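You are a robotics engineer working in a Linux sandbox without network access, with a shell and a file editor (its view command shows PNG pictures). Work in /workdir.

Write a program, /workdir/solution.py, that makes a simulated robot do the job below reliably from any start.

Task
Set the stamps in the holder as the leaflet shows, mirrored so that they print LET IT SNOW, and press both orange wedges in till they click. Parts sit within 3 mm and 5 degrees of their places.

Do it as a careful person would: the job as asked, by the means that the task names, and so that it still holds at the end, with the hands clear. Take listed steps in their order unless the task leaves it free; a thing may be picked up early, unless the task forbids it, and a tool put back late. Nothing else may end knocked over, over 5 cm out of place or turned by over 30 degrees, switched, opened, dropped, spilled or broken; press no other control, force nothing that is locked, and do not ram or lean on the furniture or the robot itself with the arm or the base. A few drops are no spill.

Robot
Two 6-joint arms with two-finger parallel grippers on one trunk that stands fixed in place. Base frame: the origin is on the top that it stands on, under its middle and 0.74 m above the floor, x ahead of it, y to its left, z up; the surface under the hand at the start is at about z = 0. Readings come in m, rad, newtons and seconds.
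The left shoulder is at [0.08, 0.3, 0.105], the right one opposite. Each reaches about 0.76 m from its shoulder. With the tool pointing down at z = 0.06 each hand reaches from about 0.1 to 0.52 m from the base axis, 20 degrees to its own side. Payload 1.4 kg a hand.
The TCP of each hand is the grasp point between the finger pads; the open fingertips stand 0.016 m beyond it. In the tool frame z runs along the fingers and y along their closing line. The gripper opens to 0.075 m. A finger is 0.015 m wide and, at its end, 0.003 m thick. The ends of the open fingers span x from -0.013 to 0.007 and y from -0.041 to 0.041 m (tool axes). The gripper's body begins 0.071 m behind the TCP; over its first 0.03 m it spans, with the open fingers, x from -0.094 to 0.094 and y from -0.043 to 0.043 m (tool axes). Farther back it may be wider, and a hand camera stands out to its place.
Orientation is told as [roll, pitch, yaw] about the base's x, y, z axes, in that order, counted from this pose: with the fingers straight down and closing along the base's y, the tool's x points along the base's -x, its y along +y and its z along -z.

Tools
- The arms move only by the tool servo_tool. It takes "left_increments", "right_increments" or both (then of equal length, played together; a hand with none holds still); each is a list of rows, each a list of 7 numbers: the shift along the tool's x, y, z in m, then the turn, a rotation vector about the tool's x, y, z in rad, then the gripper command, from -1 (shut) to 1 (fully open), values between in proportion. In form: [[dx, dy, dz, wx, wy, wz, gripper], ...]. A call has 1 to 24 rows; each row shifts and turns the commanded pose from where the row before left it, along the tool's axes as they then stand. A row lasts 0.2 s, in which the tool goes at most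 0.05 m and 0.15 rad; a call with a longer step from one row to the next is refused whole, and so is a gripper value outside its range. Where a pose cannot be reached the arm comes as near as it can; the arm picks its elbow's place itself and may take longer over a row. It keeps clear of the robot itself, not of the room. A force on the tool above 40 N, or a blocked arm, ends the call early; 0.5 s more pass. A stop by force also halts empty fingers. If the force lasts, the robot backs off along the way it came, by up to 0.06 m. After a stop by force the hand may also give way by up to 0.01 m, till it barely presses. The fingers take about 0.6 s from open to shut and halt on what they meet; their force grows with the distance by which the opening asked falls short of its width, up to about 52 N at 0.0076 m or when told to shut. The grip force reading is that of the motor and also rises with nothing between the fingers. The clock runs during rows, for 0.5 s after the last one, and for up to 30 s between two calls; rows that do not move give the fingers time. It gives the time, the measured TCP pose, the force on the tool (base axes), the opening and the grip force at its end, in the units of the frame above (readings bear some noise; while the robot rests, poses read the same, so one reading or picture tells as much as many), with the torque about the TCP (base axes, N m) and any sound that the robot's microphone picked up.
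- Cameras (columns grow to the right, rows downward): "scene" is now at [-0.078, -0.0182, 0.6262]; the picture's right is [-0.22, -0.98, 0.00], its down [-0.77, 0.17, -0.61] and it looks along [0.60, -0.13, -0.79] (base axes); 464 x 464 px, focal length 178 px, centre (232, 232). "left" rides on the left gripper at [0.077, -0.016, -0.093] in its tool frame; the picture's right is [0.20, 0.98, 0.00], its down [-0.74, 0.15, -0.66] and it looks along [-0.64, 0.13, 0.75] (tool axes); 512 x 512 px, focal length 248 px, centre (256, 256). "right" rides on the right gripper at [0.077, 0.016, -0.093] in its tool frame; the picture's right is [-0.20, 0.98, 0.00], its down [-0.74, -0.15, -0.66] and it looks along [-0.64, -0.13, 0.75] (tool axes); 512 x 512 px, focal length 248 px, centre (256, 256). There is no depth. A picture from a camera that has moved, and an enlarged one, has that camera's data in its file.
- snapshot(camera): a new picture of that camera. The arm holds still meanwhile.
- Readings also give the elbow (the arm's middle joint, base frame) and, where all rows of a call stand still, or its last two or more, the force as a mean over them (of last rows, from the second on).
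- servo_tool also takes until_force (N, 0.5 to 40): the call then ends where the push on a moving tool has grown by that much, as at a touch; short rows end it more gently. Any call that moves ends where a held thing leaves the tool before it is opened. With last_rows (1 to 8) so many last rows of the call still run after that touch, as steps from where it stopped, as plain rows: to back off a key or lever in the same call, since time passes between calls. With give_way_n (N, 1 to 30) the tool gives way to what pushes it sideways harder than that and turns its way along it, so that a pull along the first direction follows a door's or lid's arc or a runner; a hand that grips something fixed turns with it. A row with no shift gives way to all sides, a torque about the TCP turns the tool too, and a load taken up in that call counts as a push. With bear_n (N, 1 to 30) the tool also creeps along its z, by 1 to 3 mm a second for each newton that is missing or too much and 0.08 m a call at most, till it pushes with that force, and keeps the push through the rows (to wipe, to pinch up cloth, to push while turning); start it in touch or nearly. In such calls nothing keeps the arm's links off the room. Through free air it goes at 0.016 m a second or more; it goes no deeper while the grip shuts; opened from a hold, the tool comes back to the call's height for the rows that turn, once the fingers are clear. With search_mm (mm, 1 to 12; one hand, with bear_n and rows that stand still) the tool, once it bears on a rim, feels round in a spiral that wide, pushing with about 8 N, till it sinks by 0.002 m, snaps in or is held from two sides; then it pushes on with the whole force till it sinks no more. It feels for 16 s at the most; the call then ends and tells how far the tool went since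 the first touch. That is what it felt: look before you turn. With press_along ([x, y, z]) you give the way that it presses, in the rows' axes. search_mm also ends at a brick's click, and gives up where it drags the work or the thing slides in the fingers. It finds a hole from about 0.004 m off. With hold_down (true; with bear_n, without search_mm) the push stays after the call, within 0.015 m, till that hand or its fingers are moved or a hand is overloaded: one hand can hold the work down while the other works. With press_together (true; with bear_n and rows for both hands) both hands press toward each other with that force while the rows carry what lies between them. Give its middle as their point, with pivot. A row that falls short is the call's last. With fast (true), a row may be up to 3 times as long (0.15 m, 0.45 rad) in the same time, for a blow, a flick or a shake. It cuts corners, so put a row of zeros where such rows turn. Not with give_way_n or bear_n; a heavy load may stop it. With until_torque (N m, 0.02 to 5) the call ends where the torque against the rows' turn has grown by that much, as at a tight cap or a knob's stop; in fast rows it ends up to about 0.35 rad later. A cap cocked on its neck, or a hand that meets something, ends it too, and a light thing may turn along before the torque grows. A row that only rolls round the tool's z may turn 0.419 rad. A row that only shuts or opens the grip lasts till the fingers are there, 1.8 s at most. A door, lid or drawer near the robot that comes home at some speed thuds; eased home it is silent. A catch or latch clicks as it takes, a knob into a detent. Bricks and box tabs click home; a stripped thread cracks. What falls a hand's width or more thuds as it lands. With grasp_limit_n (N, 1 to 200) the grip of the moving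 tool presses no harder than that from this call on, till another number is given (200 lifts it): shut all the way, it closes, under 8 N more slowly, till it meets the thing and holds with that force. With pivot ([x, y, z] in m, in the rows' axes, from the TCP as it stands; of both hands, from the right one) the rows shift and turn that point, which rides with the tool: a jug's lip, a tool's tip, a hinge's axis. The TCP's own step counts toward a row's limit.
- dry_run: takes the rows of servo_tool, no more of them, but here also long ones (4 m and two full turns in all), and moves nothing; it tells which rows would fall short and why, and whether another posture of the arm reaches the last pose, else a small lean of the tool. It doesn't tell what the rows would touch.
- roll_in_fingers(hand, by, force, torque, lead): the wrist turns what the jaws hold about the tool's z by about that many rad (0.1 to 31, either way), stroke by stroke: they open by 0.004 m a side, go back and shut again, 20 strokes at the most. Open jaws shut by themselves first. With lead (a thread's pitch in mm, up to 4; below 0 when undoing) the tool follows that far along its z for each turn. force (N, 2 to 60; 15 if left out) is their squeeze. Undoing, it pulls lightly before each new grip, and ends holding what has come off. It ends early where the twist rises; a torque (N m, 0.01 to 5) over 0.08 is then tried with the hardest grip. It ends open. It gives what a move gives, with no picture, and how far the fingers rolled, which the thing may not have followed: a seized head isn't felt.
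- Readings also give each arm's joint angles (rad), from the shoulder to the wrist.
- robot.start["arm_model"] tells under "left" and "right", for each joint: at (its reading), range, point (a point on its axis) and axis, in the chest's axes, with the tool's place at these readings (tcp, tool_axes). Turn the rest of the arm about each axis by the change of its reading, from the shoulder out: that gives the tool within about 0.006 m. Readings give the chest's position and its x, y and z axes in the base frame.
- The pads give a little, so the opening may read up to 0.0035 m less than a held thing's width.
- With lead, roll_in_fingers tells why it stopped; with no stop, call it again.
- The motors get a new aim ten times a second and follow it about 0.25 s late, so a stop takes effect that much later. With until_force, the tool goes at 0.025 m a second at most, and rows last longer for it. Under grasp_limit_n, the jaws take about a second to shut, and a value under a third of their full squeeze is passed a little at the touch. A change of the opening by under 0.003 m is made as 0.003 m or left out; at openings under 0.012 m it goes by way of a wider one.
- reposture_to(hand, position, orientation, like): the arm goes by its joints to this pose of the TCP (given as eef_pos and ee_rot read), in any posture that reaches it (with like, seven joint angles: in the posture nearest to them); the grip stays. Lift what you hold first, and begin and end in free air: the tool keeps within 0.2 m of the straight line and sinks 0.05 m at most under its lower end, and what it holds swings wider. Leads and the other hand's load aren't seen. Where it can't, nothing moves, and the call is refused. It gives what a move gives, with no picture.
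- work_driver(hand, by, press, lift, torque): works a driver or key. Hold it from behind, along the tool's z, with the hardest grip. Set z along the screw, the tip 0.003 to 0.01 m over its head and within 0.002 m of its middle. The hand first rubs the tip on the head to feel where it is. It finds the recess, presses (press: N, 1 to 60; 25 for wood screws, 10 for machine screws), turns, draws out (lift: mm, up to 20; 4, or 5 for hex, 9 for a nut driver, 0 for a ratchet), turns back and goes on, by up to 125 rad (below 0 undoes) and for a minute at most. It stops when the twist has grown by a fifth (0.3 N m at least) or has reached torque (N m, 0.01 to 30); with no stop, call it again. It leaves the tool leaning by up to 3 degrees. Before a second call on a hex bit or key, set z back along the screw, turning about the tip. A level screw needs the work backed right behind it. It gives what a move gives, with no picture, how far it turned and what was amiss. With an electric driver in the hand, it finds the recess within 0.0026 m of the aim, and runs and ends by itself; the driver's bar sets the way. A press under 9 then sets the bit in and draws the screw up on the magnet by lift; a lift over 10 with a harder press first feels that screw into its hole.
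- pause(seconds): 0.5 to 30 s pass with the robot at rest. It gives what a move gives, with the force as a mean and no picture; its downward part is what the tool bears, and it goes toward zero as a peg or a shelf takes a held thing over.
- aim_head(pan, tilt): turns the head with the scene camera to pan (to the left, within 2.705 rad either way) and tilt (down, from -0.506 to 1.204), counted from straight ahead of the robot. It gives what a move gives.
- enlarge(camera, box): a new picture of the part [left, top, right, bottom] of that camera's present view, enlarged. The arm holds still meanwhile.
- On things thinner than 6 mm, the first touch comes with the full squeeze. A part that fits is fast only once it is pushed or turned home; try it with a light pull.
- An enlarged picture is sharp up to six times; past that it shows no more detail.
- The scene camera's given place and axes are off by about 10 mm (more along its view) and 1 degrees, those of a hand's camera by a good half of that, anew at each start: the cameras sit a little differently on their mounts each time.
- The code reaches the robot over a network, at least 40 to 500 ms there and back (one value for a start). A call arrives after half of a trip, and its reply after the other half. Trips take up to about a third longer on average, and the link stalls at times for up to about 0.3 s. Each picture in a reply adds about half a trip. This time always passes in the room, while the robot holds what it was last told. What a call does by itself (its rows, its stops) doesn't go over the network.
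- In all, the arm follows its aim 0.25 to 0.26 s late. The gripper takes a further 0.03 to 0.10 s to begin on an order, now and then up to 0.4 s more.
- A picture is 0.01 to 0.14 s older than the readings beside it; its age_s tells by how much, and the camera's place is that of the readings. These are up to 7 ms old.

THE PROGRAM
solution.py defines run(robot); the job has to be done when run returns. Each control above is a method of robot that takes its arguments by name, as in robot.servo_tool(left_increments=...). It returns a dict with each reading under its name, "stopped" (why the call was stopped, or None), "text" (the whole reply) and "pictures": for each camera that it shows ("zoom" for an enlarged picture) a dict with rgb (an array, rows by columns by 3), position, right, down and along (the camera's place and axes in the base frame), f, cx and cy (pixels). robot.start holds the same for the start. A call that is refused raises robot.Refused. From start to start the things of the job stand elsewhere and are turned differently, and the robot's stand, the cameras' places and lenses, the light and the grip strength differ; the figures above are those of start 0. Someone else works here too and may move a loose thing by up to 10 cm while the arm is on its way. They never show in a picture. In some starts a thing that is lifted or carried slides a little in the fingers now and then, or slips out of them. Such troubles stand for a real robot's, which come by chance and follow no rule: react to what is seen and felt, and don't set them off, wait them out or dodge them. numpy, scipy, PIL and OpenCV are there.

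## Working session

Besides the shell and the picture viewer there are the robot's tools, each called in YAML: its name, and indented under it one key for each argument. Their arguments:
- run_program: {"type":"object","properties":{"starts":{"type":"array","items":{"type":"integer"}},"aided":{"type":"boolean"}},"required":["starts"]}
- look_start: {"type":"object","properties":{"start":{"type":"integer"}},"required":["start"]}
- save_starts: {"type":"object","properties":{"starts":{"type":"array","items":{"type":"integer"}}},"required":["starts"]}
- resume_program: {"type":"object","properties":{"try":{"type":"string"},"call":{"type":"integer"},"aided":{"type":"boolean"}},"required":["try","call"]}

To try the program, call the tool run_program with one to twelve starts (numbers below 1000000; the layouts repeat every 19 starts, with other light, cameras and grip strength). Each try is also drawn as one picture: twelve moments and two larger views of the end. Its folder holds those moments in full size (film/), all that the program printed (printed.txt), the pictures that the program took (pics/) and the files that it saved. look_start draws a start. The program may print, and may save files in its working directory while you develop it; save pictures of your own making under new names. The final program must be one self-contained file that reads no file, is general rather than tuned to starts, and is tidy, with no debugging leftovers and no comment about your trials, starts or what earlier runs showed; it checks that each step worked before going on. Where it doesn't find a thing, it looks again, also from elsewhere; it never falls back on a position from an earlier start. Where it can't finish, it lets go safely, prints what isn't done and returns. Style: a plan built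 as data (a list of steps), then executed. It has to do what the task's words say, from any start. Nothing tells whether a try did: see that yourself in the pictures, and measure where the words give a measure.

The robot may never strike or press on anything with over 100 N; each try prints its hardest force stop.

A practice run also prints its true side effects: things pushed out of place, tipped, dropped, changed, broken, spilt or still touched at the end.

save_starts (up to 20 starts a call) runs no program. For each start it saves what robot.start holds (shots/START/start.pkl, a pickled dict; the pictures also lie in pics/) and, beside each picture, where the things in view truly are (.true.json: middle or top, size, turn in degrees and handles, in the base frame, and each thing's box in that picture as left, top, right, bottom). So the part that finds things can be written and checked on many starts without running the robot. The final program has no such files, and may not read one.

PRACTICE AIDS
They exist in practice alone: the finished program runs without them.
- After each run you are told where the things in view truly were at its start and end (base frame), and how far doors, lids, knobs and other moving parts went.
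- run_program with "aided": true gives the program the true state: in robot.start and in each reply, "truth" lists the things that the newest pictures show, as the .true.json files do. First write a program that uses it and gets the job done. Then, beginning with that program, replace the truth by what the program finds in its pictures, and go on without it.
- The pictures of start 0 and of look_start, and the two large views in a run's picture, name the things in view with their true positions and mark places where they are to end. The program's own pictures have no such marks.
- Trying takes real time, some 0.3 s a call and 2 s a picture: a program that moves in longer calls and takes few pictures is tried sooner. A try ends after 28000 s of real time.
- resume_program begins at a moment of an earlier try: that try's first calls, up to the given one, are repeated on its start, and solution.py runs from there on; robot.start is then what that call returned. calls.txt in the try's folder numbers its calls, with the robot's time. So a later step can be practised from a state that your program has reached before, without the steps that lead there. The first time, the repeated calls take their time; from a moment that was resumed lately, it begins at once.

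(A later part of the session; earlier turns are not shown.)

View /workdir/runs/002_start1/pics/000_scene.png

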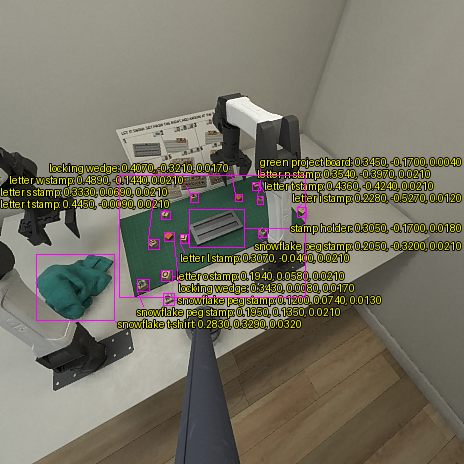

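```bash
cd /workdir; python3 -c "
import json
for s in range(19):
    T={}
    print('=== ',s)
    t=json.load(open(f'shots/{s}/pics/000_scene.true.json'))
    for th in t['things']:
        print('  ',th['name'][:22].ljust(22),th['centre'],th.get('size'),th.get('yaw'),th.get('tilt'),th.get('foot_top_z'), [k for k in th if k not in ('name','centre','size','yaw','tilt','foot_top_z','box')] if 'shirt' not in th['name'] else '')
" | head -330
```

```text
===  0
   letter l stamp         [0.375, 0.164, 0.021] [0.024, 0.024, 0.026] 159.0 0 [0.008, 0.035] []
   letter t stamp         [0.35, -0.449, 0.021] [0.024, 0.024, 0.026] 24.0 0 [0.008, 0.035] []
   snowflake peg stamp    [0.298, 0.111, 0.021] [0.024, 0.024, 0.026] 18.0 0 [0.008, 0.035] []
   letter i stamp         [0.258, -0.347, 0.021] [0.024, 0.024, 0.026] 37.0 0 [0.008, 0.035] []
   letter t stamp         [0.386, 0.064, 0.021] [0.024, 0.024, 0.026] 164.0 0 [0.008, 0.035] []
   snowflake peg stamp    [0.23, 0.115, 0.021] [0.024, 0.024, 0.026] 92.0 0 [0.008, 0.035] []
   letter s stamp         [0.3, 0.056, 0.021] [0.024, 0.024, 0.026] 125.0 0 [0.008, 0.035] []
   letter n stamp         [0.363, -0.392, 0.021] [0.024, 0.024, 0.026] 168.0 0 [0.008, 0.035] []
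   letter o stamp         [0.19, 0.125, 0.021] [0.024, 0.024, 0.026] 176.0 0 [0.008, 0.035] []
   letter w stamp         [0.429, -0.023, 0.021] [0.024, 0.024, 0.026] -51.0 0 [0.008, 0.035] []
   snowflake peg stamp    [0.181, -0.294, 0.021] [0.024, 0.024, 0.026] 167.0 0 [0.008, 0.035] []
   locking wedge          [0.483, 0.003, 0.017] [0.018, 0.024, 0.023] -97.0 90 [0.008, 0.026] []
   locking wedge          [0.348, -0.312, 0.017] [0.018, 0.024, 0.023] -62.0 90 [0.008, 0.026] []
   snowflake t-shirt      [0.283, 0.379, 0.032] None None None None 
   green project board    [0.345, -0.12, 0.004] [0.68, 0.34, 0.008] -90.0 0 [0.0, 0.008] []
   stamp holder           [0.305, -0.12, 0.018] [0.19, 0.096, 0.019] -90.0 0 [0.008, 0.027] []
===  1
   letter l stamp         [0.307, -0.04, 0.021] [0.024, 0.024, 0.026] -117.0 0 [0.008, 0.035] []
   letter t stamp         [0.436, -0.424, 0.021] [0.024, 0.024, 0.026] -179.0 0 [0.008, 0.035] []
   snowflake peg stamp    [0.195, 0.135, 0.021] [0.024, 0.024, 0.026] 98.0 0 [0.008, 0.035] []
   letter i stamp         [0.228, -0.527, 0.012] [0.024, 0.024, 0.026] 19.0 90 [0.0, 0.024] []
   letter t stamp         [0.445, -0.009, 0.021] [0.024, 0.024, 0.026] -129.0 0 [0.008, 0.035] []
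   snowflake peg stamp    [0.12, 0.074, 0.013] [0.024, 0.024, 0.026] -87.0 0 [0.0, 0.027] []
   letter s stamp         [0.333, 0.069, 0.021] [0.024, 0.024, 0.026] -159.0 0 [0.008, 0.035] []
   letter n stamp         [0.354, -0.397, 0.021] [0.024, 0.024, 0.026] -25.0 0 [0.008, 0.035] []
   letter o stamp         [0.194, 0.058, 0.021] [0.024, 0.024, 0.026] -125.0 0 [0.008, 0.035] []
   letter w stamp         [0.489, -0.144, 0.021] [0.024, 0.024, 0.026] 180.0 0 [0.008, 0.035] []
   snowflake peg stamp    [0.205, -0.32, 0.021] [0.024, 0.024, 0.026] -154.0 0 [0.008, 0.035] []
   locking wedge          [0.343, 0.008, 0.017] [0.018, 0.024, 0.023] 120.0 90 [0.008, 0.026] []
   locking wedge          [0.407, -0.321, 0.017] [0.018, 0.024, 0.023] 108.0 90 [0.008, 0.026] []
   snowflake t-shirt      [0.283, 0.329, 0.032] None None None None 
   green project board    [0.345, -0.17, 0.004] [0.68, 0.34, 0.008] -90.0 0 [0.0, 0.008] []
   stamp holder           [0.305, -0.17, 0.018] [0.19, 0.096, 0.019] -90.0 0 [0.008, 0.027] []
===  2
   letter l stamp         [0.362, 0.149, 0.021] [0.024, 0.024, 0.026] -83.0 0 [0.008, 0.035] []
   letter e stamp         [0.197, -0.176, 0.021] [0.024, 0.024, 0.026] -3.0 0 [0.008, 0.035] []
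   letter t stamp         [0.318, -0.278, 0.021] [0.024, 0.024, 0.026] 80.0 0 [0.008, 0.035] []
   snowflake peg stamp    [0.148, 0.165, 0.012] [0.024, 0.024, 0.026] 155.0 90 [0.0, 0.024] []
   letter i stamp         [0.181, -0.265, 0.021] [0.024, 0.024, 0.026] 70.0 0 [0.008, 0.035] []
   letter t stamp         [0.47, -0.08, 0.021] [0.024, 0.024, 0.026] -96.0 0 [0.008, 0.035] []
   snowflake peg stamp    [0.224, 0.057, 0.021] [0.024, 0.024, 0.026] -89.0 0 [0.008, 0.035] []
   letter s stamp         [0.373, 0.201, 0.021] [0.024, 0.024, 0.026] -57.0 0 [0.008, 0.035] []
   letter n stamp         [0.388, -0.351, 0.021] [0.024, 0.024, 0.026] 40.0 0 [0.008, 0.035] []
   letter o stamp         [0.211, 0.097, 0.021] [0.024, 0.024, 0.026] -80.0 0 [0.008, 0.035] []
   letter w stamp         [0.45, -0.148, 0.021] [0.024, 0.024, 0.026] -94.0 0 [0.008, 0.035] []
   locking wedge          [0.433, -0.288, 0.017] [0.018, 0.024, 0.023] -103.0 90 [0.008, 0.026] []
   locking wedge          [0.492, -0.22, 0.017] [0.018, 0.024, 0.023] 97.0 90 [0.008, 0.026] []
   snowflake t-shirt      [0.283, 0.379, 0.032] None None None None 
   green project board    [0.345, -0.12, 0.004] [0.68, 0.34, 0.008] -90.0 0 [0.0, 0.008] []
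   stamp holder           [0.305, -0.12, 0.018] [0.19, 0.096, 0.019] -90.0 0 [0.008, 0.027] []
===  3
   letter l stamp         [0.328, 0.082, 0.021] [0.024, 0.024, 0.026] -90.0 0 [0.008, 0.035] []
   letter e stamp         [0.248, -0.325, 0.021] [0.024, 0.024, 0.026] 17.0 0 [0.008, 0.035] []
   letter t stamp         [0.358, -0.401, 0.021] [0.024, 0.024, 0.026] 106.0 0 [0.008, 0.035] []
   snowflake peg stamp    [0.193, 0.151, 0.021] [0.024, 0.024, 0.026] 77.0 0 [0.008, 0.035] []
   letter i stamp         [0.216, -0.226, 0.021] [0.024, 0.024, 0.026] 144.0 0 [0.008, 0.035] []
   letter t stamp         [0.415, 0.04, 0.021] [0.024, 0.024, 0.026] 68.0 0 [0.008, 0.035] []
   snowflake peg stamp    [0.207, 0.228, 0.021] [0.024, 0.024, 0.026] 137.0 0 [0.008, 0.035] []
   letter s stamp         [0.439, 0.154, 0.021] [0.024, 0.024, 0.026] -99.0 0 [0.008, 0.035] []
   letter n stamp         [0.433, -0.361, 0.021] [0.024, 0.024, 0.026] 177.0 0 [0.008, 0.035] []
   letter o stamp         [0.279, 0.098, 0.021] [0.024, 0.024, 0.026] 136.0 0 [0.008, 0.035] []
   letter w stamp         [0.424, -0.26, 0.021] [0.024, 0.024, 0.026] 68.0 0 [0.008, 0.035] []
   snowflake peg stamp    [0.201, -0.157, 0.021] [0.024, 0.024, 0.026] 140.0 0 [0.008, 0.035] []
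   locking wedge          [0.48, -0.121, 0.017] [0.018, 0.024, 0.023] -104.0 90 [0.008, 0.026] []
   locking wedge          [0.486, 0.03, 0.017] [0.018, 0.024, 0.023] -126.0 90 [0.008, 0.026] []
   snowflake t-shirt      [0.283, 0.429, 0.032] None None None None 
   green project board    [0.345, -0.07, 0.004] [0.68, 0.34, 0.008] -90.0 0 [0.0, 0.008] []
===  4
   letter l stamp         [0.328, -0.168, 0.021] [0.024, 0.024, 0.026] -90.0 0 [0.008, 0.035] []
   letter e stamp         [0.225, -0.543, 0.021] [0.024, 0.024, 0.026] -36.0 0 [0.008, 0.035] []
   letter t stamp         [0.403, -0.637, 0.021] [0.024, 0.024, 0.026] 98.0 0 [0.008, 0.035] []
   snowflake peg stamp    [0.212, -0.044, 0.021] [0.024, 0.024, 0.026] -137.0 0 [0.008, 0.035] []
   letter i stamp         [0.07, -0.424, 0.013] [0.024, 0.024, 0.026] -3.0 0 [0.0, 0.027] []
   letter t stamp         [0.449, -0.107, 0.021] [0.024, 0.024, 0.026] 143.0 0 [0.008, 0.035] []
   snowflake peg stamp    [0.279, -0.007, 0.021] [0.024, 0.024, 0.026] -85.0 0 [0.008, 0.035] []
   letter s stamp         [0.391, 0.046, 0.012] [0.024, 0.024, 0.026] -107.0 90 [0.0, 0.024] []
   letter n stamp         [0.453, -0.562, 0.021] [0.024, 0.024, 0.026] -70.0 0 [0.008, 0.035] []
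   letter o stamp         [0.156, -0.142, 0.012] [0.024, 0.024, 0.026] -121.0 90 [0.0, 0.024] []
   letter w stamp         [0.36, -0.489, 0.021] [0.024, 0.024, 0.026] 114.0 0 [0.008, 0.035] []
   snowflake peg stamp    [0.14, -0.429, 0.013] [0.024, 0.024, 0.026] 62.0 0 [0.0, 0.027] []
   locking wedge          [0.367, -0.111, 0.017] [0.018, 0.024, 0.023] -89.0 90 [0.008, 0.026] []
   locking wedge          [0.476, -0.385, 0.017] [0.018, 0.024, 0.023] -104.0 90 [0.008, 0.026] []
   snowflake t-shirt      [0.283, 0.179, 0.032] None None None None 
   stamp holder           [0.305, -0.32, 0.018] [0.19, 0.096, 0.019] -90.0 0 [0.008, 0.027] []
===  5
   letter l stamp         [0.328, 0.032, 0.021] [0.024, 0.024, 0.026] -90.0 0 [0.008, 0.035] []
   letter t stamp         [0.401, -0.441, 0.021] [0.024, 0.024, 0.026] 98.0 0 [0.008, 0.035] []
   snowflake peg stamp    [0.227, 0.089, 0.021] [0.024, 0.024, 0.026] 37.0 0 [0.008, 0.035] []
   letter i stamp         [0.267, -0.242, 0.021] [0.024, 0.024, 0.026] -73.0 0 [0.008, 0.035] []
   letter t stamp         [0.437, -0.016, 0.021] [0.024, 0.024, 0.026] 71.0 0 [0.008, 0.035] []
   snowflake peg stamp    [0.281, 0.106, 0.021] [0.024, 0.024, 0.026] 163.0 0 [0.008, 0.035] []
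   letter s stamp         [0.427, 0.139, 0.021] [0.024, 0.024, 0.026] 165.0 0 [0.008, 0.035] []
   letter n stamp         [0.348, -0.434, 0.021] [0.024, 0.024, 0.026] -78.0 0 [0.008, 0.035] []
   letter o stamp         [0.216, 0.16, 0.021] [0.024, 0.024, 0.026] 35.0 0 [0.008, 0.035] []
   letter w stamp         [0.434, -0.224, 0.021] [0.024, 0.024, 0.026] -24.0 0 [0.008, 0.035] []
   snowflake peg stamp    [0.176, -0.198, 0.021] [0.024, 0.024, 0.026] -49.0 0 [0.008, 0.035] []
   locking wedge          [0.477, -0.151, 0.017] [0.018, 0.024, 0.023] 85.0 90 [0.008, 0.026] []
   locking wedge          [0.357, -0.336, 0.017] [0.018, 0.024, 0.023] 33.0 90 [0.008, 0.026] []
   snowflake t-shirt      [0.283, 0.379, 0.032] None None None None 
   green project board    [0.345, -0.12, 0.004] [0.68, 0.34, 0.008] -90.0 0 [0.0, 0.008] []
   stamp holder           [0.305, -0.12, 0.018] [0.19, 0.096, 0.019] -90.0 0 [0.008, 0.027] []
===  6
   letter l stamp         [0.447, -0.098, 0.021] [0.024, 0.024, 0.026] 9.0 0 [0.008, 0.035] []
   letter e stamp         [0.07, -0.496, 0.013] [0.024, 0.024, 0.026] 148.0 0 [0.0, 0.027] []
   letter t stamp         [0.344, -0.625, 0.021] [0.024, 0.024, 0.026] 67.0 0 [0.008, 0.035] []
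   snowflake peg stamp    [0.193, -0.002, 0.021] [0.024, 0.024, 0.026] 100.0 0 [0.008, 0.035] []
   letter i stamp         [0.156, -0.382, 0.013] [0.024, 0.024, 0.026] -19.0 0 [0.0, 0.027] []
   letter t stamp         [0.472, -0.316, 0.021] [0.024, 0.024, 0.026] 2.0 0 [0.008, 0.035] []
   snowflake peg stamp    [0.215, -0.427, 0.021] [0.024, 0.024, 0.026] -55.0 0 [0.008, 0.035] []
   letter s stamp         [0.375, -0.039, 0.021] [0.024, 0.024, 0.026] 120.0 0 [0.008, 0.035] []
   letter n stamp         [0.369, -0.576, 0.021] [0.024, 0.024, 0.026] -65.0 0 [0.008, 0.035] []
   letter o stamp         [0.262, -0.091, 0.021] [0.024, 0.024, 0.026] -160.0 0 [0.008, 0.035] []
   letter w stamp         [0.413, -0.461, 0.021] [0.024, 0.024, 0.026] -145.0 0 [0.008, 0.035] []
   snowflake peg stamp    [0.148, -0.498, 0.012] [0.024, 0.024, 0.026] 113.0 90 [0.0, 0.024] []
   locking wedge          [0.354, -0.151, 0.017] [0.018, 0.024, 0.023] -107.0 90 [0.008, 0.026] []
   locking wedge          [0.432, -0.162, 0.017] [0.018, 0.024, 0.023] -7.0 90 [0.008, 0.026] []
   snowflake t-shirt      [0.283, 0.179, 0.032] None None None None 
   stamp holder           [0.305, -0.32, 0.018] [0.19, 0.096, 0.019] -90.0 0 [0.008, 0.027] []
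===  7
   letter l stamp         [0.363, 0.058, 0.021] [0.024, 0.024, 0.026] -21.0 0 [0.008, 0.035] []
   letter e stamp         [0.279, -0.354, 0.021] [0.024, 0.024, 0.026] -159.0 0 [0.008, 0.035] []
   letter t stamp         [0.398, -0.554, 0.021] [0.024, 0.024, 0.026] -27.0 0 [0.008, 0.035] []
   snowflake peg stamp    [0.289, -0.074, 0.021] [0.024, 0.024, 0.026] 111.0 0 [0.008, 0.035] []
   letter i stamp         [0.151, -0.422, 0.012] [0.024, 0.024, 0.026] -62.0 90 [0.0, 0.024] []
   letter t stamp         [0.334, -0.067, 0.021] [0.024, 0.024, 0.026] 138.0 0 [0.008, 0.035] []
   snowflake peg stamp    [0.203, 0.067, 0.021] [0.024, 0.024, 0.026] -39.0 0 [0.008, 0.035] []
   letter s stamp         [0.409, 0.013, 0.021] [0.024, 0.024, 0.026] 115.0 0 [0.008, 0.035] []
   letter n stamp         [0.359, -0.491, 0.021] [0.024, 0.024, 0.026] -107.0 0 [0.008, 0.035] []
   letter o stamp         [0.243, 0.009, 0.021] [0.024, 0.024, 0.026] 93.0 0 [0.008, 0.035] []
   letter w stamp         [0.412, -0.429, 0.021] [0.024, 0.024, 0.026] 62.0 0 [0.008, 0.035] []
   snowflake peg stamp    [0.181, -0.356, 0.021] [0.024, 0.024, 0.026] -139.0 0 [0.008, 0.035] []
   locking wedge          [0.379, -0.191, 0.017] [0.018, 0.024, 0.023] -16.0 90 [0.008, 0.026] []
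   locking wedge          [0.405, -0.357, 0.017] [0.018, 0.024, 0.023] -26.0 90 [0.008, 0.026] []
   snowflake t-shirt      [0.283, 0.279, 0.032] None None None None 
   stamp holder           [0.305, -0.22, 0.018] [0.19, 0.096, 0.019] -90.0 0 [0.008, 0.027] []
===  8
   letter l stamp         [0.278, -0.018, 0.021] [0.024, 0.024, 0.026] -90.0 0 [0.008, 0.035] []
   letter e stamp         [0.153, -0.35, 0.021] [0.024, 0.024, 0.026] 114.0 0 [0.008, 0.035] []
   letter t stamp         [0.273, -0.326, 0.021] [0.024, 0.024, 0.026] 153.0 0 [0.008, 0.035] []
   snowflake peg stamp    [0.214, 0.005, 0.021] [0.024, 0.024, 0.026] 179.0 0 [0.008, 0.035] []
   letter i stamp         [0.155, -0.417, 0.021] [0.024, 0.024, 0.026] -81.0 0 [0.008, 0.035] []
   letter t stamp         [0.297, 0.027, 0.021] [0.024, 0.024, 0.026] -84.0 0 [0.008, 0.035] []
   snowflake peg stamp    [0.208, 0.081, 0.021] [0.024, 0.024, 0.026] -163.0 0 [0.008, 0.035] []
   letter s stamp         [0.311, 0.122, 0.021] [0.024, 0.024, 0.026] 30.0 0 [0.008, 0.035] []
   letter n stamp         [0.34, -0.463, 0.021] [0.024, 0.024, 0.026] 67.0 0 [0.008, 0.035] []
   letter o stamp         [0.143, 0.102, 0.021] [0.024, 0.024, 0.026] -147.0 0 [0.008, 0.035] []
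   letter w stamp         [0.337, -0.294, 0.021] [0.024, 0.024, 0.026] 165.0 0 [0.008, 0.035] []
   snowflake peg stamp    [0.223, -0.413, 0.021] [0.024, 0.024, 0.026] 73.0 0 [0.008, 0.035] []
   locking wedge          [0.365, -0.174, 0.017] [0.018, 0.024, 0.023] 136.0 90 [0.008, 0.026] []
   locking wedge          [0.388, -0.305, 0.017] [0.018, 0.024, 0.023] -28.0 90 [0.008, 0.026] []
   snowflake t-shirt      [0.233, 0.329, 0.032] None None None None 
   stamp holder           [0.255, -0.17, 0.018] [0.19, 0.096, 0.019] -90.0 0 [0.008, 0.027] []
===  9
   letter l stamp         [0.308, 0.108, 0.021] [0.024, 0.024, 0.026] 62.0 0 [0.008, 0.035] []
   letter e stamp         [0.23, -0.254, 0.021] [0.024, 0.024, 0.026] 53.0 0 [0.008, 0.035] []
   letter t stamp         [0.307, -0.418, 0.021] [0.024, 0.024, 0.026] -174.0 0 [0.008, 0.035] []
   snowflake peg stamp    [0.136, 0.057, 0.013] [0.024, 0.024, 0.026] -168.0 0 [0.0, 0.027] []
   letter i stamp         [0.229, -0.204, 0.021] [0.024, 0.024, 0.026] 175.0 0 [0.008, 0.035] []
   letter t stamp         [0.461, -0.149, 0.021] [0.024, 0.024, 0.026] 73.0 0 [0.008, 0.035] []
   snowflake peg stamp    [0.215, 0.169, 0.021] [0.024, 0.024, 0.026] -176.0 0 [0.008, 0.035] []
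   letter s stamp         [0.397, 0.179, 0.021] [0.024, 0.024, 0.026] 135.0 0 [0.008, 0.035] []
   letter n stamp         [0.451, -0.365, 0.021] [0.024, 0.024, 0.026] -180.0 0 [0.008, 0.035] []
   letter o stamp         [0.191, 0.051, 0.021] [0.024, 0.024, 0.026] 101.0 0 [0.008, 0.035] []
   letter w stamp         [0.401, -0.211, 0.021] [0.024, 0.024, 0.026] 16.0 0 [0.008, 0.035] []
   locking wedge          [0.454, -0.265, 0.017] [0.018, 0.024, 0.023] -66.0 90 [0.008, 0.026] []
   locking wedge          [0.419, -0.013, 0.017] [0.018, 0.024, 0.023] 32.0 90 [0.008, 0.026] []
   snowflake t-shirt      [0.283, 0.379, 0.032] None None None None 
   green project board    [0.345, -0.12, 0.004] [0.68, 0.34, 0.008] -90.0 0 [0.0, 0.008] []
   stamp holder           [0.305, -0.12, 0.018] [0.19, 0.096, 0.019] -90.0 0 [0.008, 0.027] []
===  10
   letter l stamp         [0.305, 0.133, 0.021] [0.024, 0.024, 0.026] 26.0 0 [0.008, 0.035] []
   letter e stamp         [0.151, -0.222, 0.013] [0.024, 0.024, 0.026] -85.0 0 [0.0, 0.027] []
   letter t stamp         [0.362, -0.406, 0.021] [0.024, 0.024, 0.026] -96.0 0 [0.008, 0.035] []
   snowflake peg stamp    [0.298, 0.247, 0.021] [0.024, 0.024, 0.026] -125.0 0 [0.008, 0.035] []
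   letter i stamp         [0.159, -0.164, 0.017] [0.024, 0.024, 0.026] 47.0 17 [0.0, 0.035] []
   letter t stamp         [0.443, 0.069, 0.021] [0.024, 0.024, 0.026] 126.0 0 [0.008, 0.035] []
   snowflake peg stamp    [0.249, 0.17, 0.021] [0.024, 0.024, 0.026] -6.0 0 [0.008, 0.035] []
   letter s stamp         [0.419, 0.184, 0.021] [0.024, 0.024, 0.026] 161.0 0 [0.008, 0.035] []
   letter n stamp         [0.306, -0.323, 0.021] [0.024, 0.024, 0.026] 117.0 0 [0.008, 0.035] []
   letter o stamp         [0.143, 0.11, 0.013] [0.024, 0.024, 0.026] -159.0 0 [0.0, 0.027] []
   letter w stamp         [0.428, -0.25, 0.021] [0.024, 0.024, 0.026] -13.0 0 [0.008, 0.035] []
   snowflake peg stamp    [0.248, -0.276, 0.021] [0.024, 0.024, 0.026] -64.0 0 [0.008, 0.035] []
   locking wedge          [0.411, 0.001, 0.017] [0.018, 0.024, 0.023] 40.0 90 [0.008, 0.026] []
   locking wedge          [0.363, -0.281, 0.017] [0.018, 0.024, 0.023] 104.0 90 [0.008, 0.026] []
   snowflake t-shirt      [0.283, 0.429, 0.032] None None None None 
   green project board    [0.345, -0.07, 0.004] [0.68, 0.34, 0.008] -90.0 0 [0.0, 0.008] []
===  11
   letter l stamp         [0.375, 0.269, 0.021] [0.024, 0.024, 0.026] -97.0 0 [0.008, 0.035] []
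   letter e stamp         [0.11, -0.043, 0.017] [0.024, 0.024, 0.026] -76.0 25 [0.0, 0.034] []
   letter t stamp         [0.322, -0.278, 0.021] [0.024, 0.024, 0.026] 62.0 0 [0.008, 0.035] []
   snowflake peg stamp    [0.195, 0.344, 0.021] [0.024, 0.024, 0.026] 9.0 0 [0.008, 0.035] []
   letter i stamp         [0.022, -0.151, 0.013] [0.024, 0.024, 0.026] -1.0 0 [0.0, 0.027] []
   letter t stamp         [0.438, 0.16, 0.021] [0.024, 0.024, 0.026] 127.0 0 [0.008, 0.035] []
   snowflake peg stamp    [0.241, 0.291, 0.021] [0.024, 0.024, 0.026] -45.0 0 [0.008, 0.035] []
   letter s stamp         [0.319, 0.251, 0.021] [0.024, 0.024, 0.026] 178.0 0 [0.008, 0.035] []
   letter n stamp         [0.398, -0.192, 0.021] [0.024, 0.024, 0.026] -178.0 0 [0.008, 0.035] []
   letter o stamp         [0.178, -0.1, 0.021] [0.024, 0.024, 0.026] 7.0 0 [0.008, 0.035] []
   letter w stamp         [0.429, -0.092, 0.021] [0.024, 0.024, 0.026] -167.0 0 [0.008, 0.035] []
   snowflake peg stamp    [0.144, -0.309, 0.021] [0.024, 0.024, 0.026] 62.0 0 [0.008, 0.035] []
   locking wedge          [0.435, 0.046, 0.017] [0.018, 0.024, 0.023] 12.0 90 [0.008, 0.026] []
   locking wedge          [0.349, 0.022, 0.017] [0.018, 0.024, 0.023] -147.0 90 [0.008, 0.026] []
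   snowflake t-shirt      [0.233, 0.529, 0.032] None None None None 
   greeting leaflet       [0.577, 0.044, 0.133] [0.42, 0.193, 0.265] -92.0 0 [0.0, 0.265] []
===  12
   letter l stamp         [0.321, 0.198, 0.021] [0.024, 0.024, 0.026] -158.0 0 [0.008, 0.035] []
   letter e stamp         [0.203, -0.287, 0.021] [0.024, 0.024, 0.026] -174.0 0 [0.008, 0.035] []
   letter t stamp         [0.32, -0.427, 0.021] [0.024, 0.024, 0.026] -32.0 0 [0.008, 0.035] []
   snowflake peg stamp    [0.275, 0.135, 0.021] [0.024, 0.024, 0.026] -140.0 0 [0.008, 0.035] []
   letter t stamp         [0.442, -0.111, 0.021] [0.024, 0.024, 0.026] 32.0 0 [0.008, 0.035] []
   snowflake peg stamp    [0.268, 0.036, 0.021] [0.024, 0.024, 0.026] 61.0 0 [0.008, 0.035] []
   letter s stamp         [0.37, 0.2, 0.021] [0.024, 0.024, 0.026] -155.0 0 [0.008, 0.035] []
   letter n stamp         [0.386, -0.353, 0.021] [0.024, 0.024, 0.026] -55.0 0 [0.008, 0.035] []
   letter o stamp         [0.144, 0.081, 0.012] [0.024, 0.024, 0.026] -59.0 90 [0.0, 0.024] []
   letter w stamp         [0.387, -0.025, 0.021] [0.024, 0.024, 0.026] 121.0 0 [0.008, 0.035] []
   snowflake peg stamp    [0.188, -0.19, 0.021] [0.024, 0.024, 0.026] -20.0 0 [0.008, 0.035] []
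   locking wedge          [0.465, -0.224, 0.017] [0.018, 0.024, 0.023] 133.0 90 [0.008, 0.026] []
   locking wedge          [0.334, -0.28, 0.017] [0.018, 0.024, 0.023] -96.0 90 [0.008, 0.026] []
   snowflake t-shirt      [0.283, 0.379, 0.032] None None None None 
   green project board    [0.345, -0.12, 0.004] [0.68, 0.34, 0.008] -90.0 0 [0.0, 0.008] []
   stamp holder           [0.305, -0.12, 0.018] [0.19, 0.096, 0.019] -90.0 0 [0.008, 0.027] []
===  13
   letter l stamp         [0.318, -0.05, 0.021] [0.024, 0.024, 0.026] -147.0 0 [0.008, 0.035] []
   letter e stamp         [0.251, -0.501, 0.021] [0.024, 0.024, 0.026] -117.0 0 [0.008, 0.035] []
   letter t stamp         [0.383, -0.523, 0.021] [0.024, 0.024, 0.026] -155.0 0 [0.008, 0.035] []
   snowflake peg stamp    [0.252, -0.083, 0.021] [0.024, 0.024, 0.026] 54.0 0 [0.008, 0.035] []
   letter i stamp         [0.181, -0.288, 0.021] [0.024, 0.024, 0.026] 163.0 0 [0.008, 0.035] []
   letter t stamp         [0.482, -0.166, 0.021] [0.024, 0.024, 0.026] 43.0 0 [0.008, 0.035] []
   snowflake peg stamp    [0.158, 0.067, 0.017] [0.024, 0.024, 0.026] -55.0 24 [0.0, 0.034] []
   letter s stamp         [0.415, 0.008, 0.021] [0.024, 0.024, 0.026] -88.0 0 [0.008, 0.035] []
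   letter o stamp         [0.192, -0.346, 0.021] [0.024, 0.024, 0.026] 125.0 0 [0.008, 0.035] []
   letter w stamp         [0.393, -0.373, 0.021] [0.024, 0.024, 0.026] 3.0 0 [0.008, 0.035] []
   snowflake peg stamp    [0.273, -0.36, 0.021] [0.024, 0.024, 0.026] 149.0 0 [0.008, 0.035] []
   locking wedge          [0.421, -0.293, 0.017] [0.018, 0.024, 0.023] -13.0 90 [0.008, 0.026] []
   locking wedge          [0.458, -0.215, 0.017] [0.018, 0.024, 0.023] -14.0 90 [0.008, 0.026] []
   snowflake t-shirt      [0.283, 0.28, 0.032] None None None None 
   green project board    [0.345, -0.22, 0.004] [0.68, 0.34, 0.008] -90.0 0 [0.0, 0.008] []
   stamp holder           [0.305, -0.22, 0.018] [0.19, 0.096, 0.019] -90.0 0 [0.008, 0.027] []
===  14
   letter l stamp         [0.278, -0.018, 0.021] [0.024, 0.024, 0.026] -90.0 0 [0.008, 0.035] []
   letter t stamp         [0.382, -0.448, 0.021] [0.024, 0.024, 0.026] 178.0 0 [0.008, 0.035] []
   snowflake peg stamp    [0.169, 0.103, 0.021] [0.024, 0.024, 0.026] 53.0 0 [0.008, 0.035] []
   letter t stamp         [0.417, -0.109, 0.021] [0.024, 0.024, 0.026] -127.0 0 [0.008, 0.035] []
   snowflake peg stamp    [0.08, 0.051, 0.013] [0.024, 0.024, 0.026] 53.0 0 [0.0, 0.027] []
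   letter s stamp         [0.344, 0.098, 0.021] [0.024, 0.024, 0.026] -132.0 0 [0.008, 0.035] []
   letter n stamp         [0.401, -0.394, 0.021] [0.024, 0.024, 0.026] 148.0 0 [0.008, 0.035] []
   letter o stamp         [0.16, 0.052, 0.021] [0.024, 0.024, 0.026] -33.0 0 [0.008, 0.035] []
   letter w stamp         [0.364, -0.29, 0.021] [0.024, 0.024, 0.026] 137.0 0 [0.008, 0.035] []
   snowflake peg stamp    [0.234, -0.344, 0.021] [0.024, 0.024, 0.026] 152.0 0 [0.008, 0.035] []
   locking wedge          [0.346, -0.106, 0.017] [0.018, 0.024, 0.023] -101.0 90 [0.008, 0.026] []
   locking wedge          [0.318, -0.018, 0.017] [0.018, 0.024, 0.023] -10.0 90 [0.008, 0.026] []
   snowflake t-shirt      [0.233, 0.329, 0.032] None None None None 
   green project board    [0.295, -0.17, 0.004] [0.68, 0.34, 0.008] -90.0 0 [0.0, 0.008] []
   greeting leaflet       [0.57, -0.17, 0.133] [0.42, 0.193, 0.265] -90.0 0 [0.0, 0.265] []
   stamp holder           [0.255, -0.17, 0.018] [0.19, 0.096, 0.019] -90.0 0 [0.008, 0.027] []
===  15
   letter l stamp         [0.328, 0.032, 0.021] [0.024, 0.024, 0.026] -90.0 0 [0.008, 0.035] []
   letter e stamp         [0.124, -0.248, 0.013] [0.024, 0.024, 0.026] 9.0 0 [0.0, 0.027] []
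   letter t stamp         [0.395, -0.4, 0.021] [0.024, 0.024, 0.026] 119.0 0 [0.008, 0.035] []
   snowflake peg stamp    [0.184, 0.109, 0.021] [0.024, 0.024, 0.026] -69.0 0 [0.008, 0.035] []
   letter i stamp         [0.204, -0.183, 0.021] [0.024, 0.024, 0.026] -142.0 0 [0.008, 0.035] []
   letter t stamp         [0.367, 0.099, 0.021] [0.024, 0.024, 0.026] 4.0 0 [0.008, 0.035] []
   snowflake peg stamp    [0.278, 0.093, 0.021] [0.024, 0.024, 0.026] 177.0 0 [0.008, 0.035] []
   letter s stamp         [0.407, 0.204, 0.021] [0.024, 0.024, 0.026] -76.0 0 [0.008, 0.035] []
   letter n stamp         [0.453, -0.346, 0.021] [0.024, 0.024, 0.026] -65.0 0 [0.008, 0.035] []
   letter o stamp         [0.177, 0.048, 0.021] [0.024, 0.024, 0.026] 172.0 0 [0.008, 0.035] []
   letter w stamp         [0.392, -0.112, 0.021] [0.024, 0.024, 0.026] 10.0 0 [0.008, 0.035] []
   snowflake peg stamp    [0.201, -0.456, 0.021] [0.024, 0.024, 0.026] -44.0 0 [0.008, 0.035] []
   locking wedge          [0.488, -0.071, 0.017] [0.018, 0.024, 0.023] -10.0 90 [0.008, 0.026] []
   locking wedge          [0.459, -0.218, 0.017] [0.018, 0.024, 0.023] -26.0 90 [0.008, 0.026] []
   snowflake t-shirt      [0.283, 0.379, 0.032] None None None None 
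   green project board    [0.345, -0.12, 0.004] [0.68, 0.34, 0.008] -90.0 0 [0.0, 0.008] []
===  16
   letter l stamp         [0.43, 0.104, 0.021] [0.024, 0.024, 0.026] -8.0 0 [0.008, 0.035] []
   letter e stamp         [0.178, -0.298, 0.021] [0.024, 0.024, 0.026] 111.0 0 [0.008, 0.035] []
   letter t stamp         [0.42, -0.412, 0.021] [0.024, 0.024, 0.026] 162.0 0 [0.008, 0.035] []
   snowflake peg stamp    [0.232, 0.086, 0.021] [0.024, 0.024, 0.026] -53.0 0 [0.008, 0.035] []
   letter t stamp         [0.486, 0.012, 0.021] [0.024, 0.024, 0.026] -166.0 0 [0.008, 0.035] []
   snowflake peg stamp    [0.142, 0.189, 0.012] [0.024, 0.024, 0.026] -91.0 90 [0.0, 0.024] []
   letter s stamp         [0.379, 0.171, 0.021] [0.024, 0.024, 0.026] 121.0 0 [0.008, 0.035] []
   letter n stamp         [0.334, -0.449, 0.021] [0.024, 0.024, 0.026] -129.0 0 [0.008, 0.035] []
   letter o stamp         [0.283, 0.014, 0.021] [0.024, 0.024, 0.026] -131.0 0 [0.008, 0.035] []
   letter w stamp         [0.367, -0.283, 0.021] [0.024, 0.024, 0.026] 18.0 0 [0.008, 0.035] []
   snowflake peg stamp    [0.163, -0.17, 0.018] [0.024, 0.024, 0.026] 55.0 20 [-0.001, 0.036] []
   locking wedge          [0.447, -0.277, 0.017] [0.018, 0.024, 0.023] -126.0 90 [0.008, 0.026] []
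   locking wedge          [0.501, -0.154, 0.017] [0.018, 0.024, 0.023] 177.0 90 [0.008, 0.026] []
   snowflake t-shirt      [0.283, 0.379, 0.032] None None None None 
   green project board    [0.345, -0.12, 0.004] [0.68, 0.34, 0.008] -90.0 0 [0.0, 0.008] []
   stamp holder           [0.305, -0.12, 0.018] [0.19, 0.096, 0.019] -90.0 0 [0.008, 0.027] []
===  17
   letter l stamp         [0.351, 0.197, 0.021] [0.024, 0.024, 0.026] -22.0 0 [0.008, 0.035] []
   letter e stamp         [0.263, -0.438, 0.021] [0.024, 0.024, 0.026] -176.0 0 [0.008, 0.035] []
   letter t stamp         [0.336, -0.455, 0.021] [0.024, 0.024, 0.026] 10.0 0 [0.008, 0.035] []
   snowflake peg stamp    [0.225, 0.146, 0.021] [0.024, 0.024, 0.026] -178.0 0 [0.008, 0.035] []
   letter t stamp         [0.378, 0.013, 0.021] [0.024, 0.024, 0.026] -178.0 0 [0.008, 0.035] []
   snowflake peg stamp    [0.149, 0.154, 0.012] [0.024, 0.024, 0.026] -101.0 90 [0.0, 0.024] []
   letter s stamp         [0.43, 0.159, 0.021] [0.024, 0.024, 0.026] -99.0 0 [0.008, 0.035] []
   letter n stamp         [0.394, -0.402, 0.021] [0.024, 0.024, 0.026] 45.0 0 [0.008, 0.035] []
   letter o stamp         [0.179, -0.207, 0.021] [0.024, 0.024, 0.026] -81.0 0 [0.008, 0.035] []
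   letter w stamp         [0.433, -0.038, 0.021] [0.024, 0.024, 0.026] 178.0 0 [0.008, 0.035] []
   snowflake peg stamp    [0.186, -0.288, 0.021] [0.024, 0.024, 0.026] -136.0 0 [0.008, 0.035] []
   locking wedge          [0.406, -0.212, 0.017] [0.018, 0.024, 0.023] -3.0 90 [0.008, 0.026] []
   locking wedge          [0.382, 0.094, 0.017] [0.018, 0.024, 0.023] 91.0 90 [0.008, 0.026] []
   snowflake t-shirt      [0.283, 0.379, 0.032] None None None None 
   green project board    [0.345, -0.12, 0.004] [0.68, 0.34, 0.008] -90.0 0 [0.0, 0.008] []
   stamp holder           [0.305, -0.12, 0.018] [0.19, 0.096, 0.019] -90.0 0 [0.008, 0.027] []
===  18
   letter l stamp         [0.328, 0.082, 0.021] [0.024, 0.024, 0.026] -90.0 0 [0.008, 0.035] []
   letter e stamp         [0.231, -0.208, 0.021] [0.024, 0.024, 0.026] 114.0 0 [0.008, 0.035] []
   letter t stamp         [0.36, -0.343, 0.021] [0.024, 0.024, 0.026] -15.0 0 [0.008, 0.035] []
   snowflake peg stamp    [0.146, 0.12, 0.012] [0.024, 0.024, 0.026] -7.0 90 [0.0, 0.024] []
   letter i stamp         [0.182, -0.31, 0.021] [0.024, 0.024, 0.026] -151.0 0 [0.008, 0.035] []
   letter t stamp         [0.405, 0.087, 0.021] [0.024, 0.024, 0.026] 134.0 0 [0.008, 0.035] []
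   snowflake peg stamp    [0.235, 0.163, 0.021] [0.024, 0.024, 0.026] 73.0 0 [0.008, 0.035] []
   letter s stamp         [0.38, 0.172, 0.021] [0.024, 0.024, 0.026] 9.0 0 [0.008, 0.035] []
   letter n stamp         [0.3, -0.216, 0.021] [0.024, 0.024, 0.026] 111.0 0 [0.008, 0.035] []
   letter o stamp         [0.234, 0.234, 0.021] [0.024, 0.024, 0.026] -67.0 0 [0.008, 0.035] []
   letter w stamp         [0.49, -0.164, 0.021] [0.024, 0.024, 0.026] -64.0 0 [0.008, 0.035] []
   snowflake peg stamp    [0.214, -0.163, 0.021] [0.024, 0.024, 0.026] -135.0 0 [0.008, 0.035] []
   locking wedge          [0.35, -0.287, 0.017] [0.018, 0.024, 0.023] 83.0 90 [0.008, 0.026] []
   locking wedge          [0.414, -0.146, 0.017] [0.018, 0.024, 0.023] -91.0 90 [0.008, 0.026] []
   snowflake t-shirt      [0.283, 0.429, 0.032] None None None None 
   green project board    [0.345, -0.07, 0.004] [0.68, 0.34, 0.008] -90.0 0 [0.0, 0.008] []
```

```bash
cd /workdir; python3 -c "
import pickle, numpy as np
from PIL import Image
ims=[]
for s in range(19):
    d=pickle.load(open(f'shots/{s}/start.pkl','rb'))
    p=d['pictures']['scene']
    print(s,p['position'],p['f'],d['pictures']['left']['f'],d['pictures']['right']['f'],d['head pan, tilt'],d['chest position'],d['left_eef_pos'],d['right_eef_pos'])
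    ims.append(p['rgb'])
ims.append(ims[0]*0)
Image.fromarray(np.vstack([np.hstack(ims[i*4:i*4+4]) for i in range(3)])).save('pics/m1.png')
Image.fromarray(np.vstack([np.hstack(ims[i*4:i*4+4]) for i in range(3,5)])).save('pics/m2.png')
"
```

```text
0 [-0.078  -0.0182  0.6262] 178.1 248.4 248.4 [-0.218, 0.913] [0.0, -0.0, 0.105] [0.398, 0.2975, 0.1317] [0.3981, -0.2973, 0.1309]
1 [-0.0891 -0.0351  0.6204] 191.4 248.4 248.4 [-0.459, 0.983] [0.0001, -0.0, 0.105] [0.3988, 0.2972, 0.1251] [0.3991, -0.2972, 0.1309]
2 [-0.0828 -0.013   0.6196] 190.8 248.4 248.4 [-0.168, 0.993] [-0.0001, -0.0, 0.1049] [0.3989, 0.2977, 0.1316] [0.3975, -0.2973, 0.1312]
3 [-0.078  -0.0138  0.625 ] 188.3 248.4 248.4 [-0.166, 0.927] [-0.0, -0.0002, 0.1051] [0.3988, 0.2976, 0.1243] [0.3982, -0.2977, 0.1311]
4 [-0.0804 -0.0384  0.6319] 207.6 248.4 248.4 [-0.449, 0.846] [-0.0001, -0.0, 0.1051] [0.3988, 0.2976, 0.1314] [0.1733, -0.5342, 0.131]
5 [-0.0767 -0.0239  0.6296] 221.6 248.4 248.4 [-0.279, 0.873] [0.0, -0.0001, 0.105] [0.3986, 0.2971, 0.1358] [0.3995, -0.2975, 0.131]
6 [-0.0807 -0.0432  0.6347] 180.2 248.4 248.4 [-0.497, 0.815] [-0.0001, -0.0, 0.1049] [0.3994, 0.2976, 0.1296] [0.1577, -0.5383, 0.1311]
7 [-0.0953 -0.0406  0.6176] 189.9 248.4 248.4 [-0.56, 1.019] [-0.0001, 0.0001, 0.105] [0.3981, 0.2972, 0.1321] [0.2268, -0.5048, 0.1312]
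8 [-0.0902 -0.0186  0.6137] 199.2 248.4 248.4 [-0.26, 1.072] [0.0001, -0.0, 0.1049] [0.3987, 0.2973, 0.1293] [0.2418, -0.4928, 0.131]
9 [-0.0952 -0.0203  0.6101] 184.2 248.4 248.4 [-0.304, 1.124] [-0.0, -0.0001, 0.1051] [0.3987, 0.2971, 0.1319] [0.398, -0.2977, 0.1312]
10 [-0.0773 -0.0048  0.6247] 207.3 248.4 248.4 [-0.059, 0.93] [-0.0001, -0.0001, 0.1049] [0.3982, 0.2974, 0.1335] [0.3968, -0.297, 0.1319]
11 [-0.091   0.0011  0.6109] 224.9 248.4 248.4 [0.016, 1.112] [-0.0, -0.0001, 0.1049] [0.3997, 0.2976, 0.115] [0.3995, -0.2978, 0.1311]
12 [-0.087  -0.0135  0.6155] 196.6 248.4 248.4 [-0.183, 1.047] [0.0001, 0.0001, 0.1052] [0.3997, 0.2971, 0.1089] [0.3978, -0.2976, 0.1316]
13 [-0.098  -0.0354  0.6128] 217.7 248.4 248.4 [-0.518, 1.084] [-0.0003, -0.0, 0.105] [0.3995, 0.2977, 0.111] [0.3969, -0.2974, 0.1314]
14 [-0.0877 -0.0201  0.6163] 235.7 248.4 248.4 [-0.272, 1.037] [-0.0001, 0.0002, 0.105] [0.3992, 0.2968, 0.1185] [0.3988, -0.2975, 0.1309]
15 [-0.076  -0.0222  0.6298] 187.9 248.4 248.4 [-0.258, 0.871] [-0.0001, -0.0004, 0.105] [0.399, 0.2972, 0.1278] [0.3995, -0.2973, 0.1304]
16 [-0.0806 -0.0116  0.6218] 196.4 248.4 248.4 [-0.145, 0.967] [0.0001, -0.0002, 0.1051] [0.3983, 0.297, 0.1323] [0.3982, -0.2974, 0.1311]
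17 [-0.0909 -0.0134  0.612 ] 211.4 248.4 248.4 [-0.19, 1.096] [-0.0002, -0.0002, 0.105] [0.3971, 0.2972, 0.1327] [0.3993, -0.2972, 0.1309]
18 [-0.0909  0.0022  0.611 ] 183.8 248.4 248.4 [0.031, 1.11] [0.0002, 0.0, 0.1049] [0.3988, 0.2973, 0.1256] [0.398, -0.2976, 0.1308]
```

View /workdir/pics/m1.png

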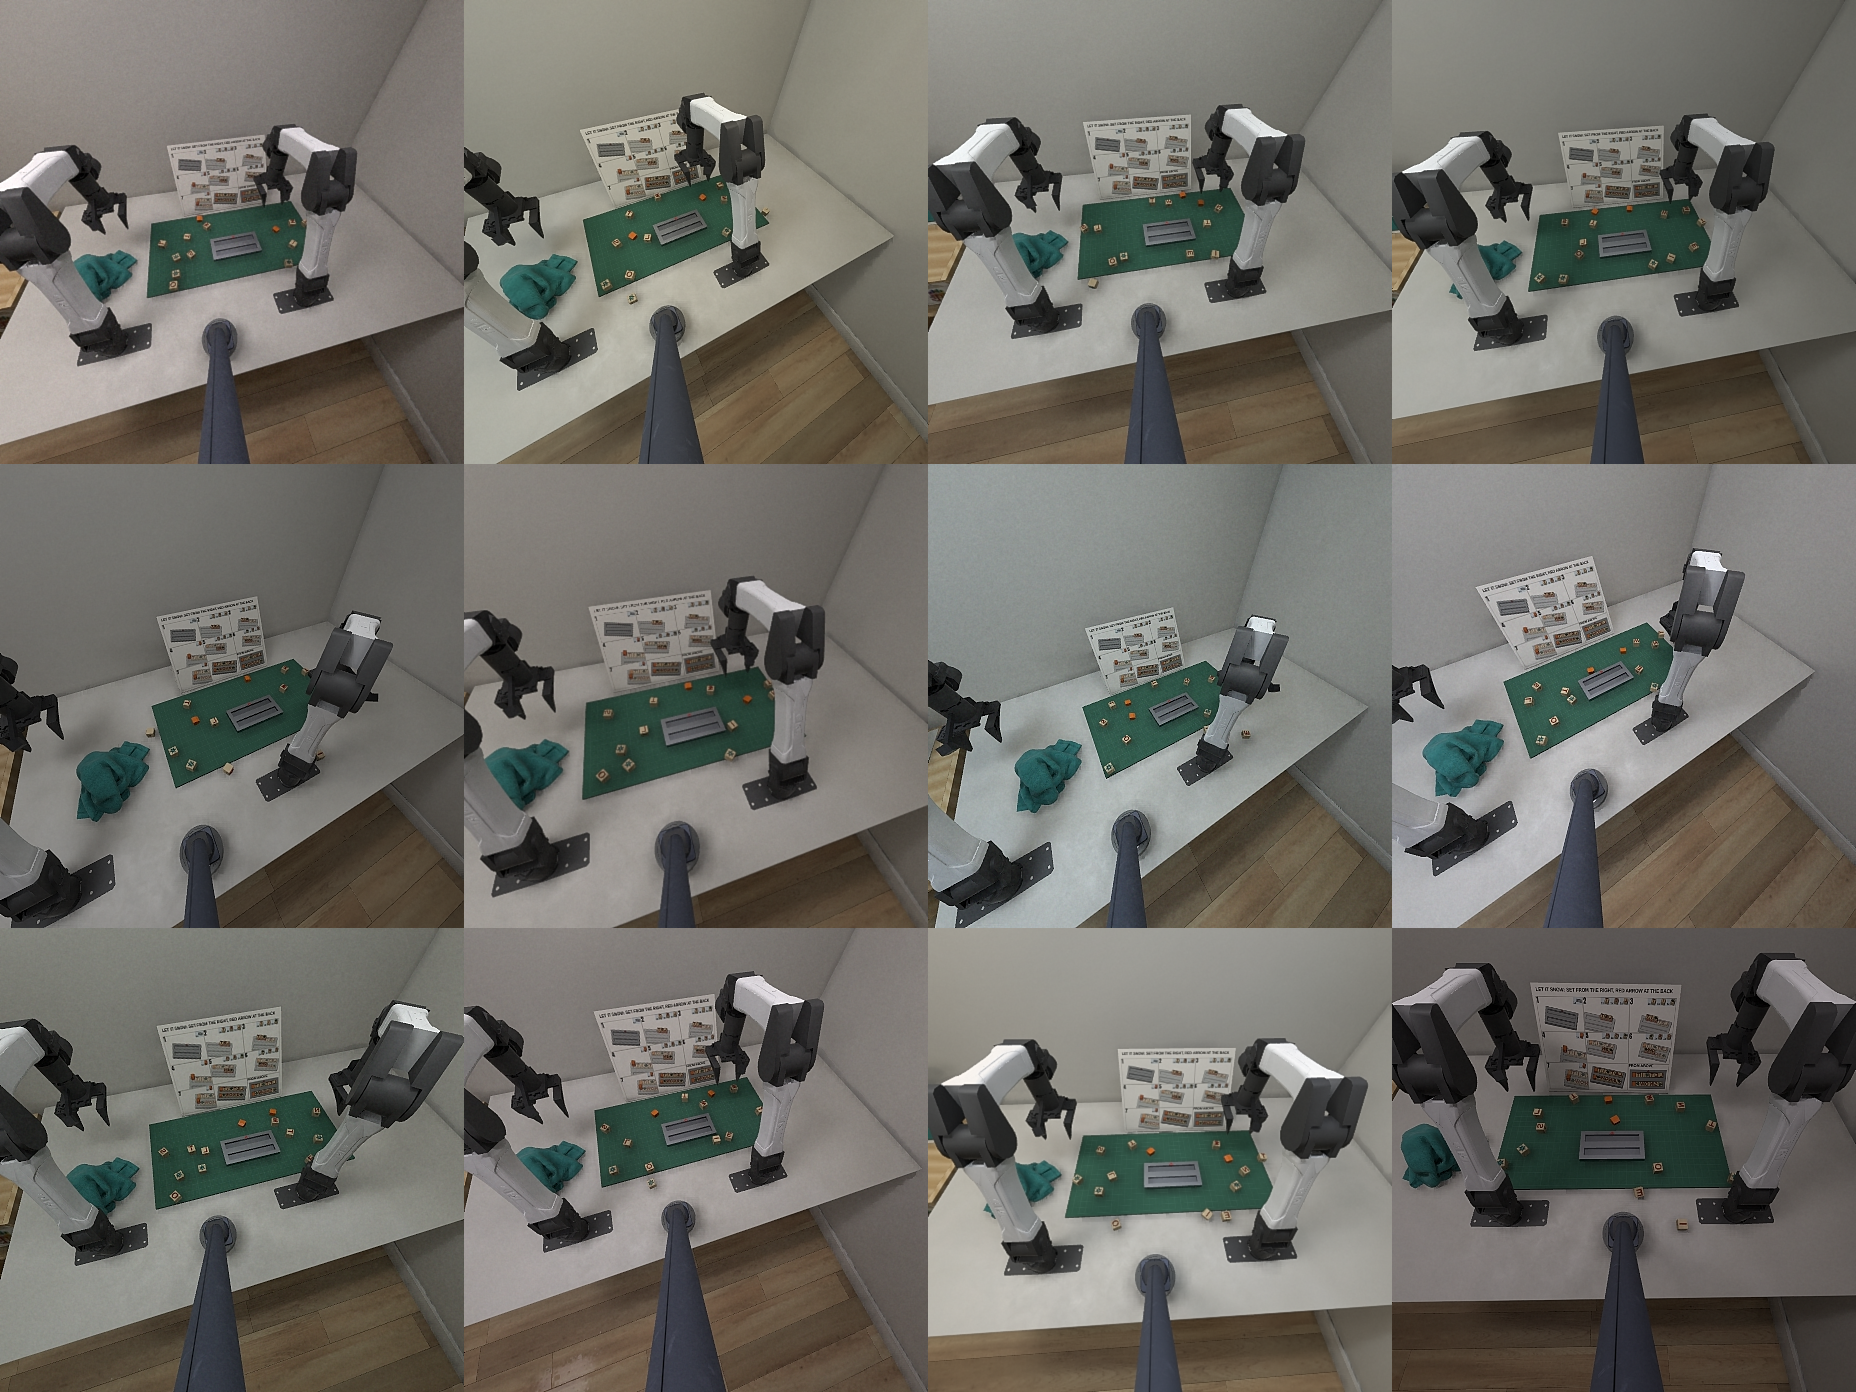

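```bash
cd /workdir; cat > solution.py <<'E'
import numpy as np, time
def proj(p,X):
    d=np.array(X)-p['position']; z=d@p['along']
    return p['cx']+p['f']*(d@p['right'])/z, p['cy']+p['f']*(d@p['down'])/z
def run(robot):
    print([a for a in dir(robot) if not a.startswith('_')])
    p=robot.start['pictures']['scene']
    for X,h in (([0.58,0.03,0.13],85),([0.6,0.13,0.2],39),([0.6,-0.07,0.2],39),([0.56,0.13,0.07],39),([0.56,-0.07,0.07],39),([0.255,0.03,0.02],39),([0.3,0.2,0.02],60),([0.3,-0.15,0.02],60)):
        u,v=proj(p,X)
        r=robot.enlarge(camera='scene',box=[int(u-h),int(v-h),int(u+h),int(v+h)])
        z=r['pictures']['zoom']
        print({k:(v if k!='rgb' else v.shape) for k,v in z.items()}, r.keys(), r['text'])
E
```

```text
(no output)
```

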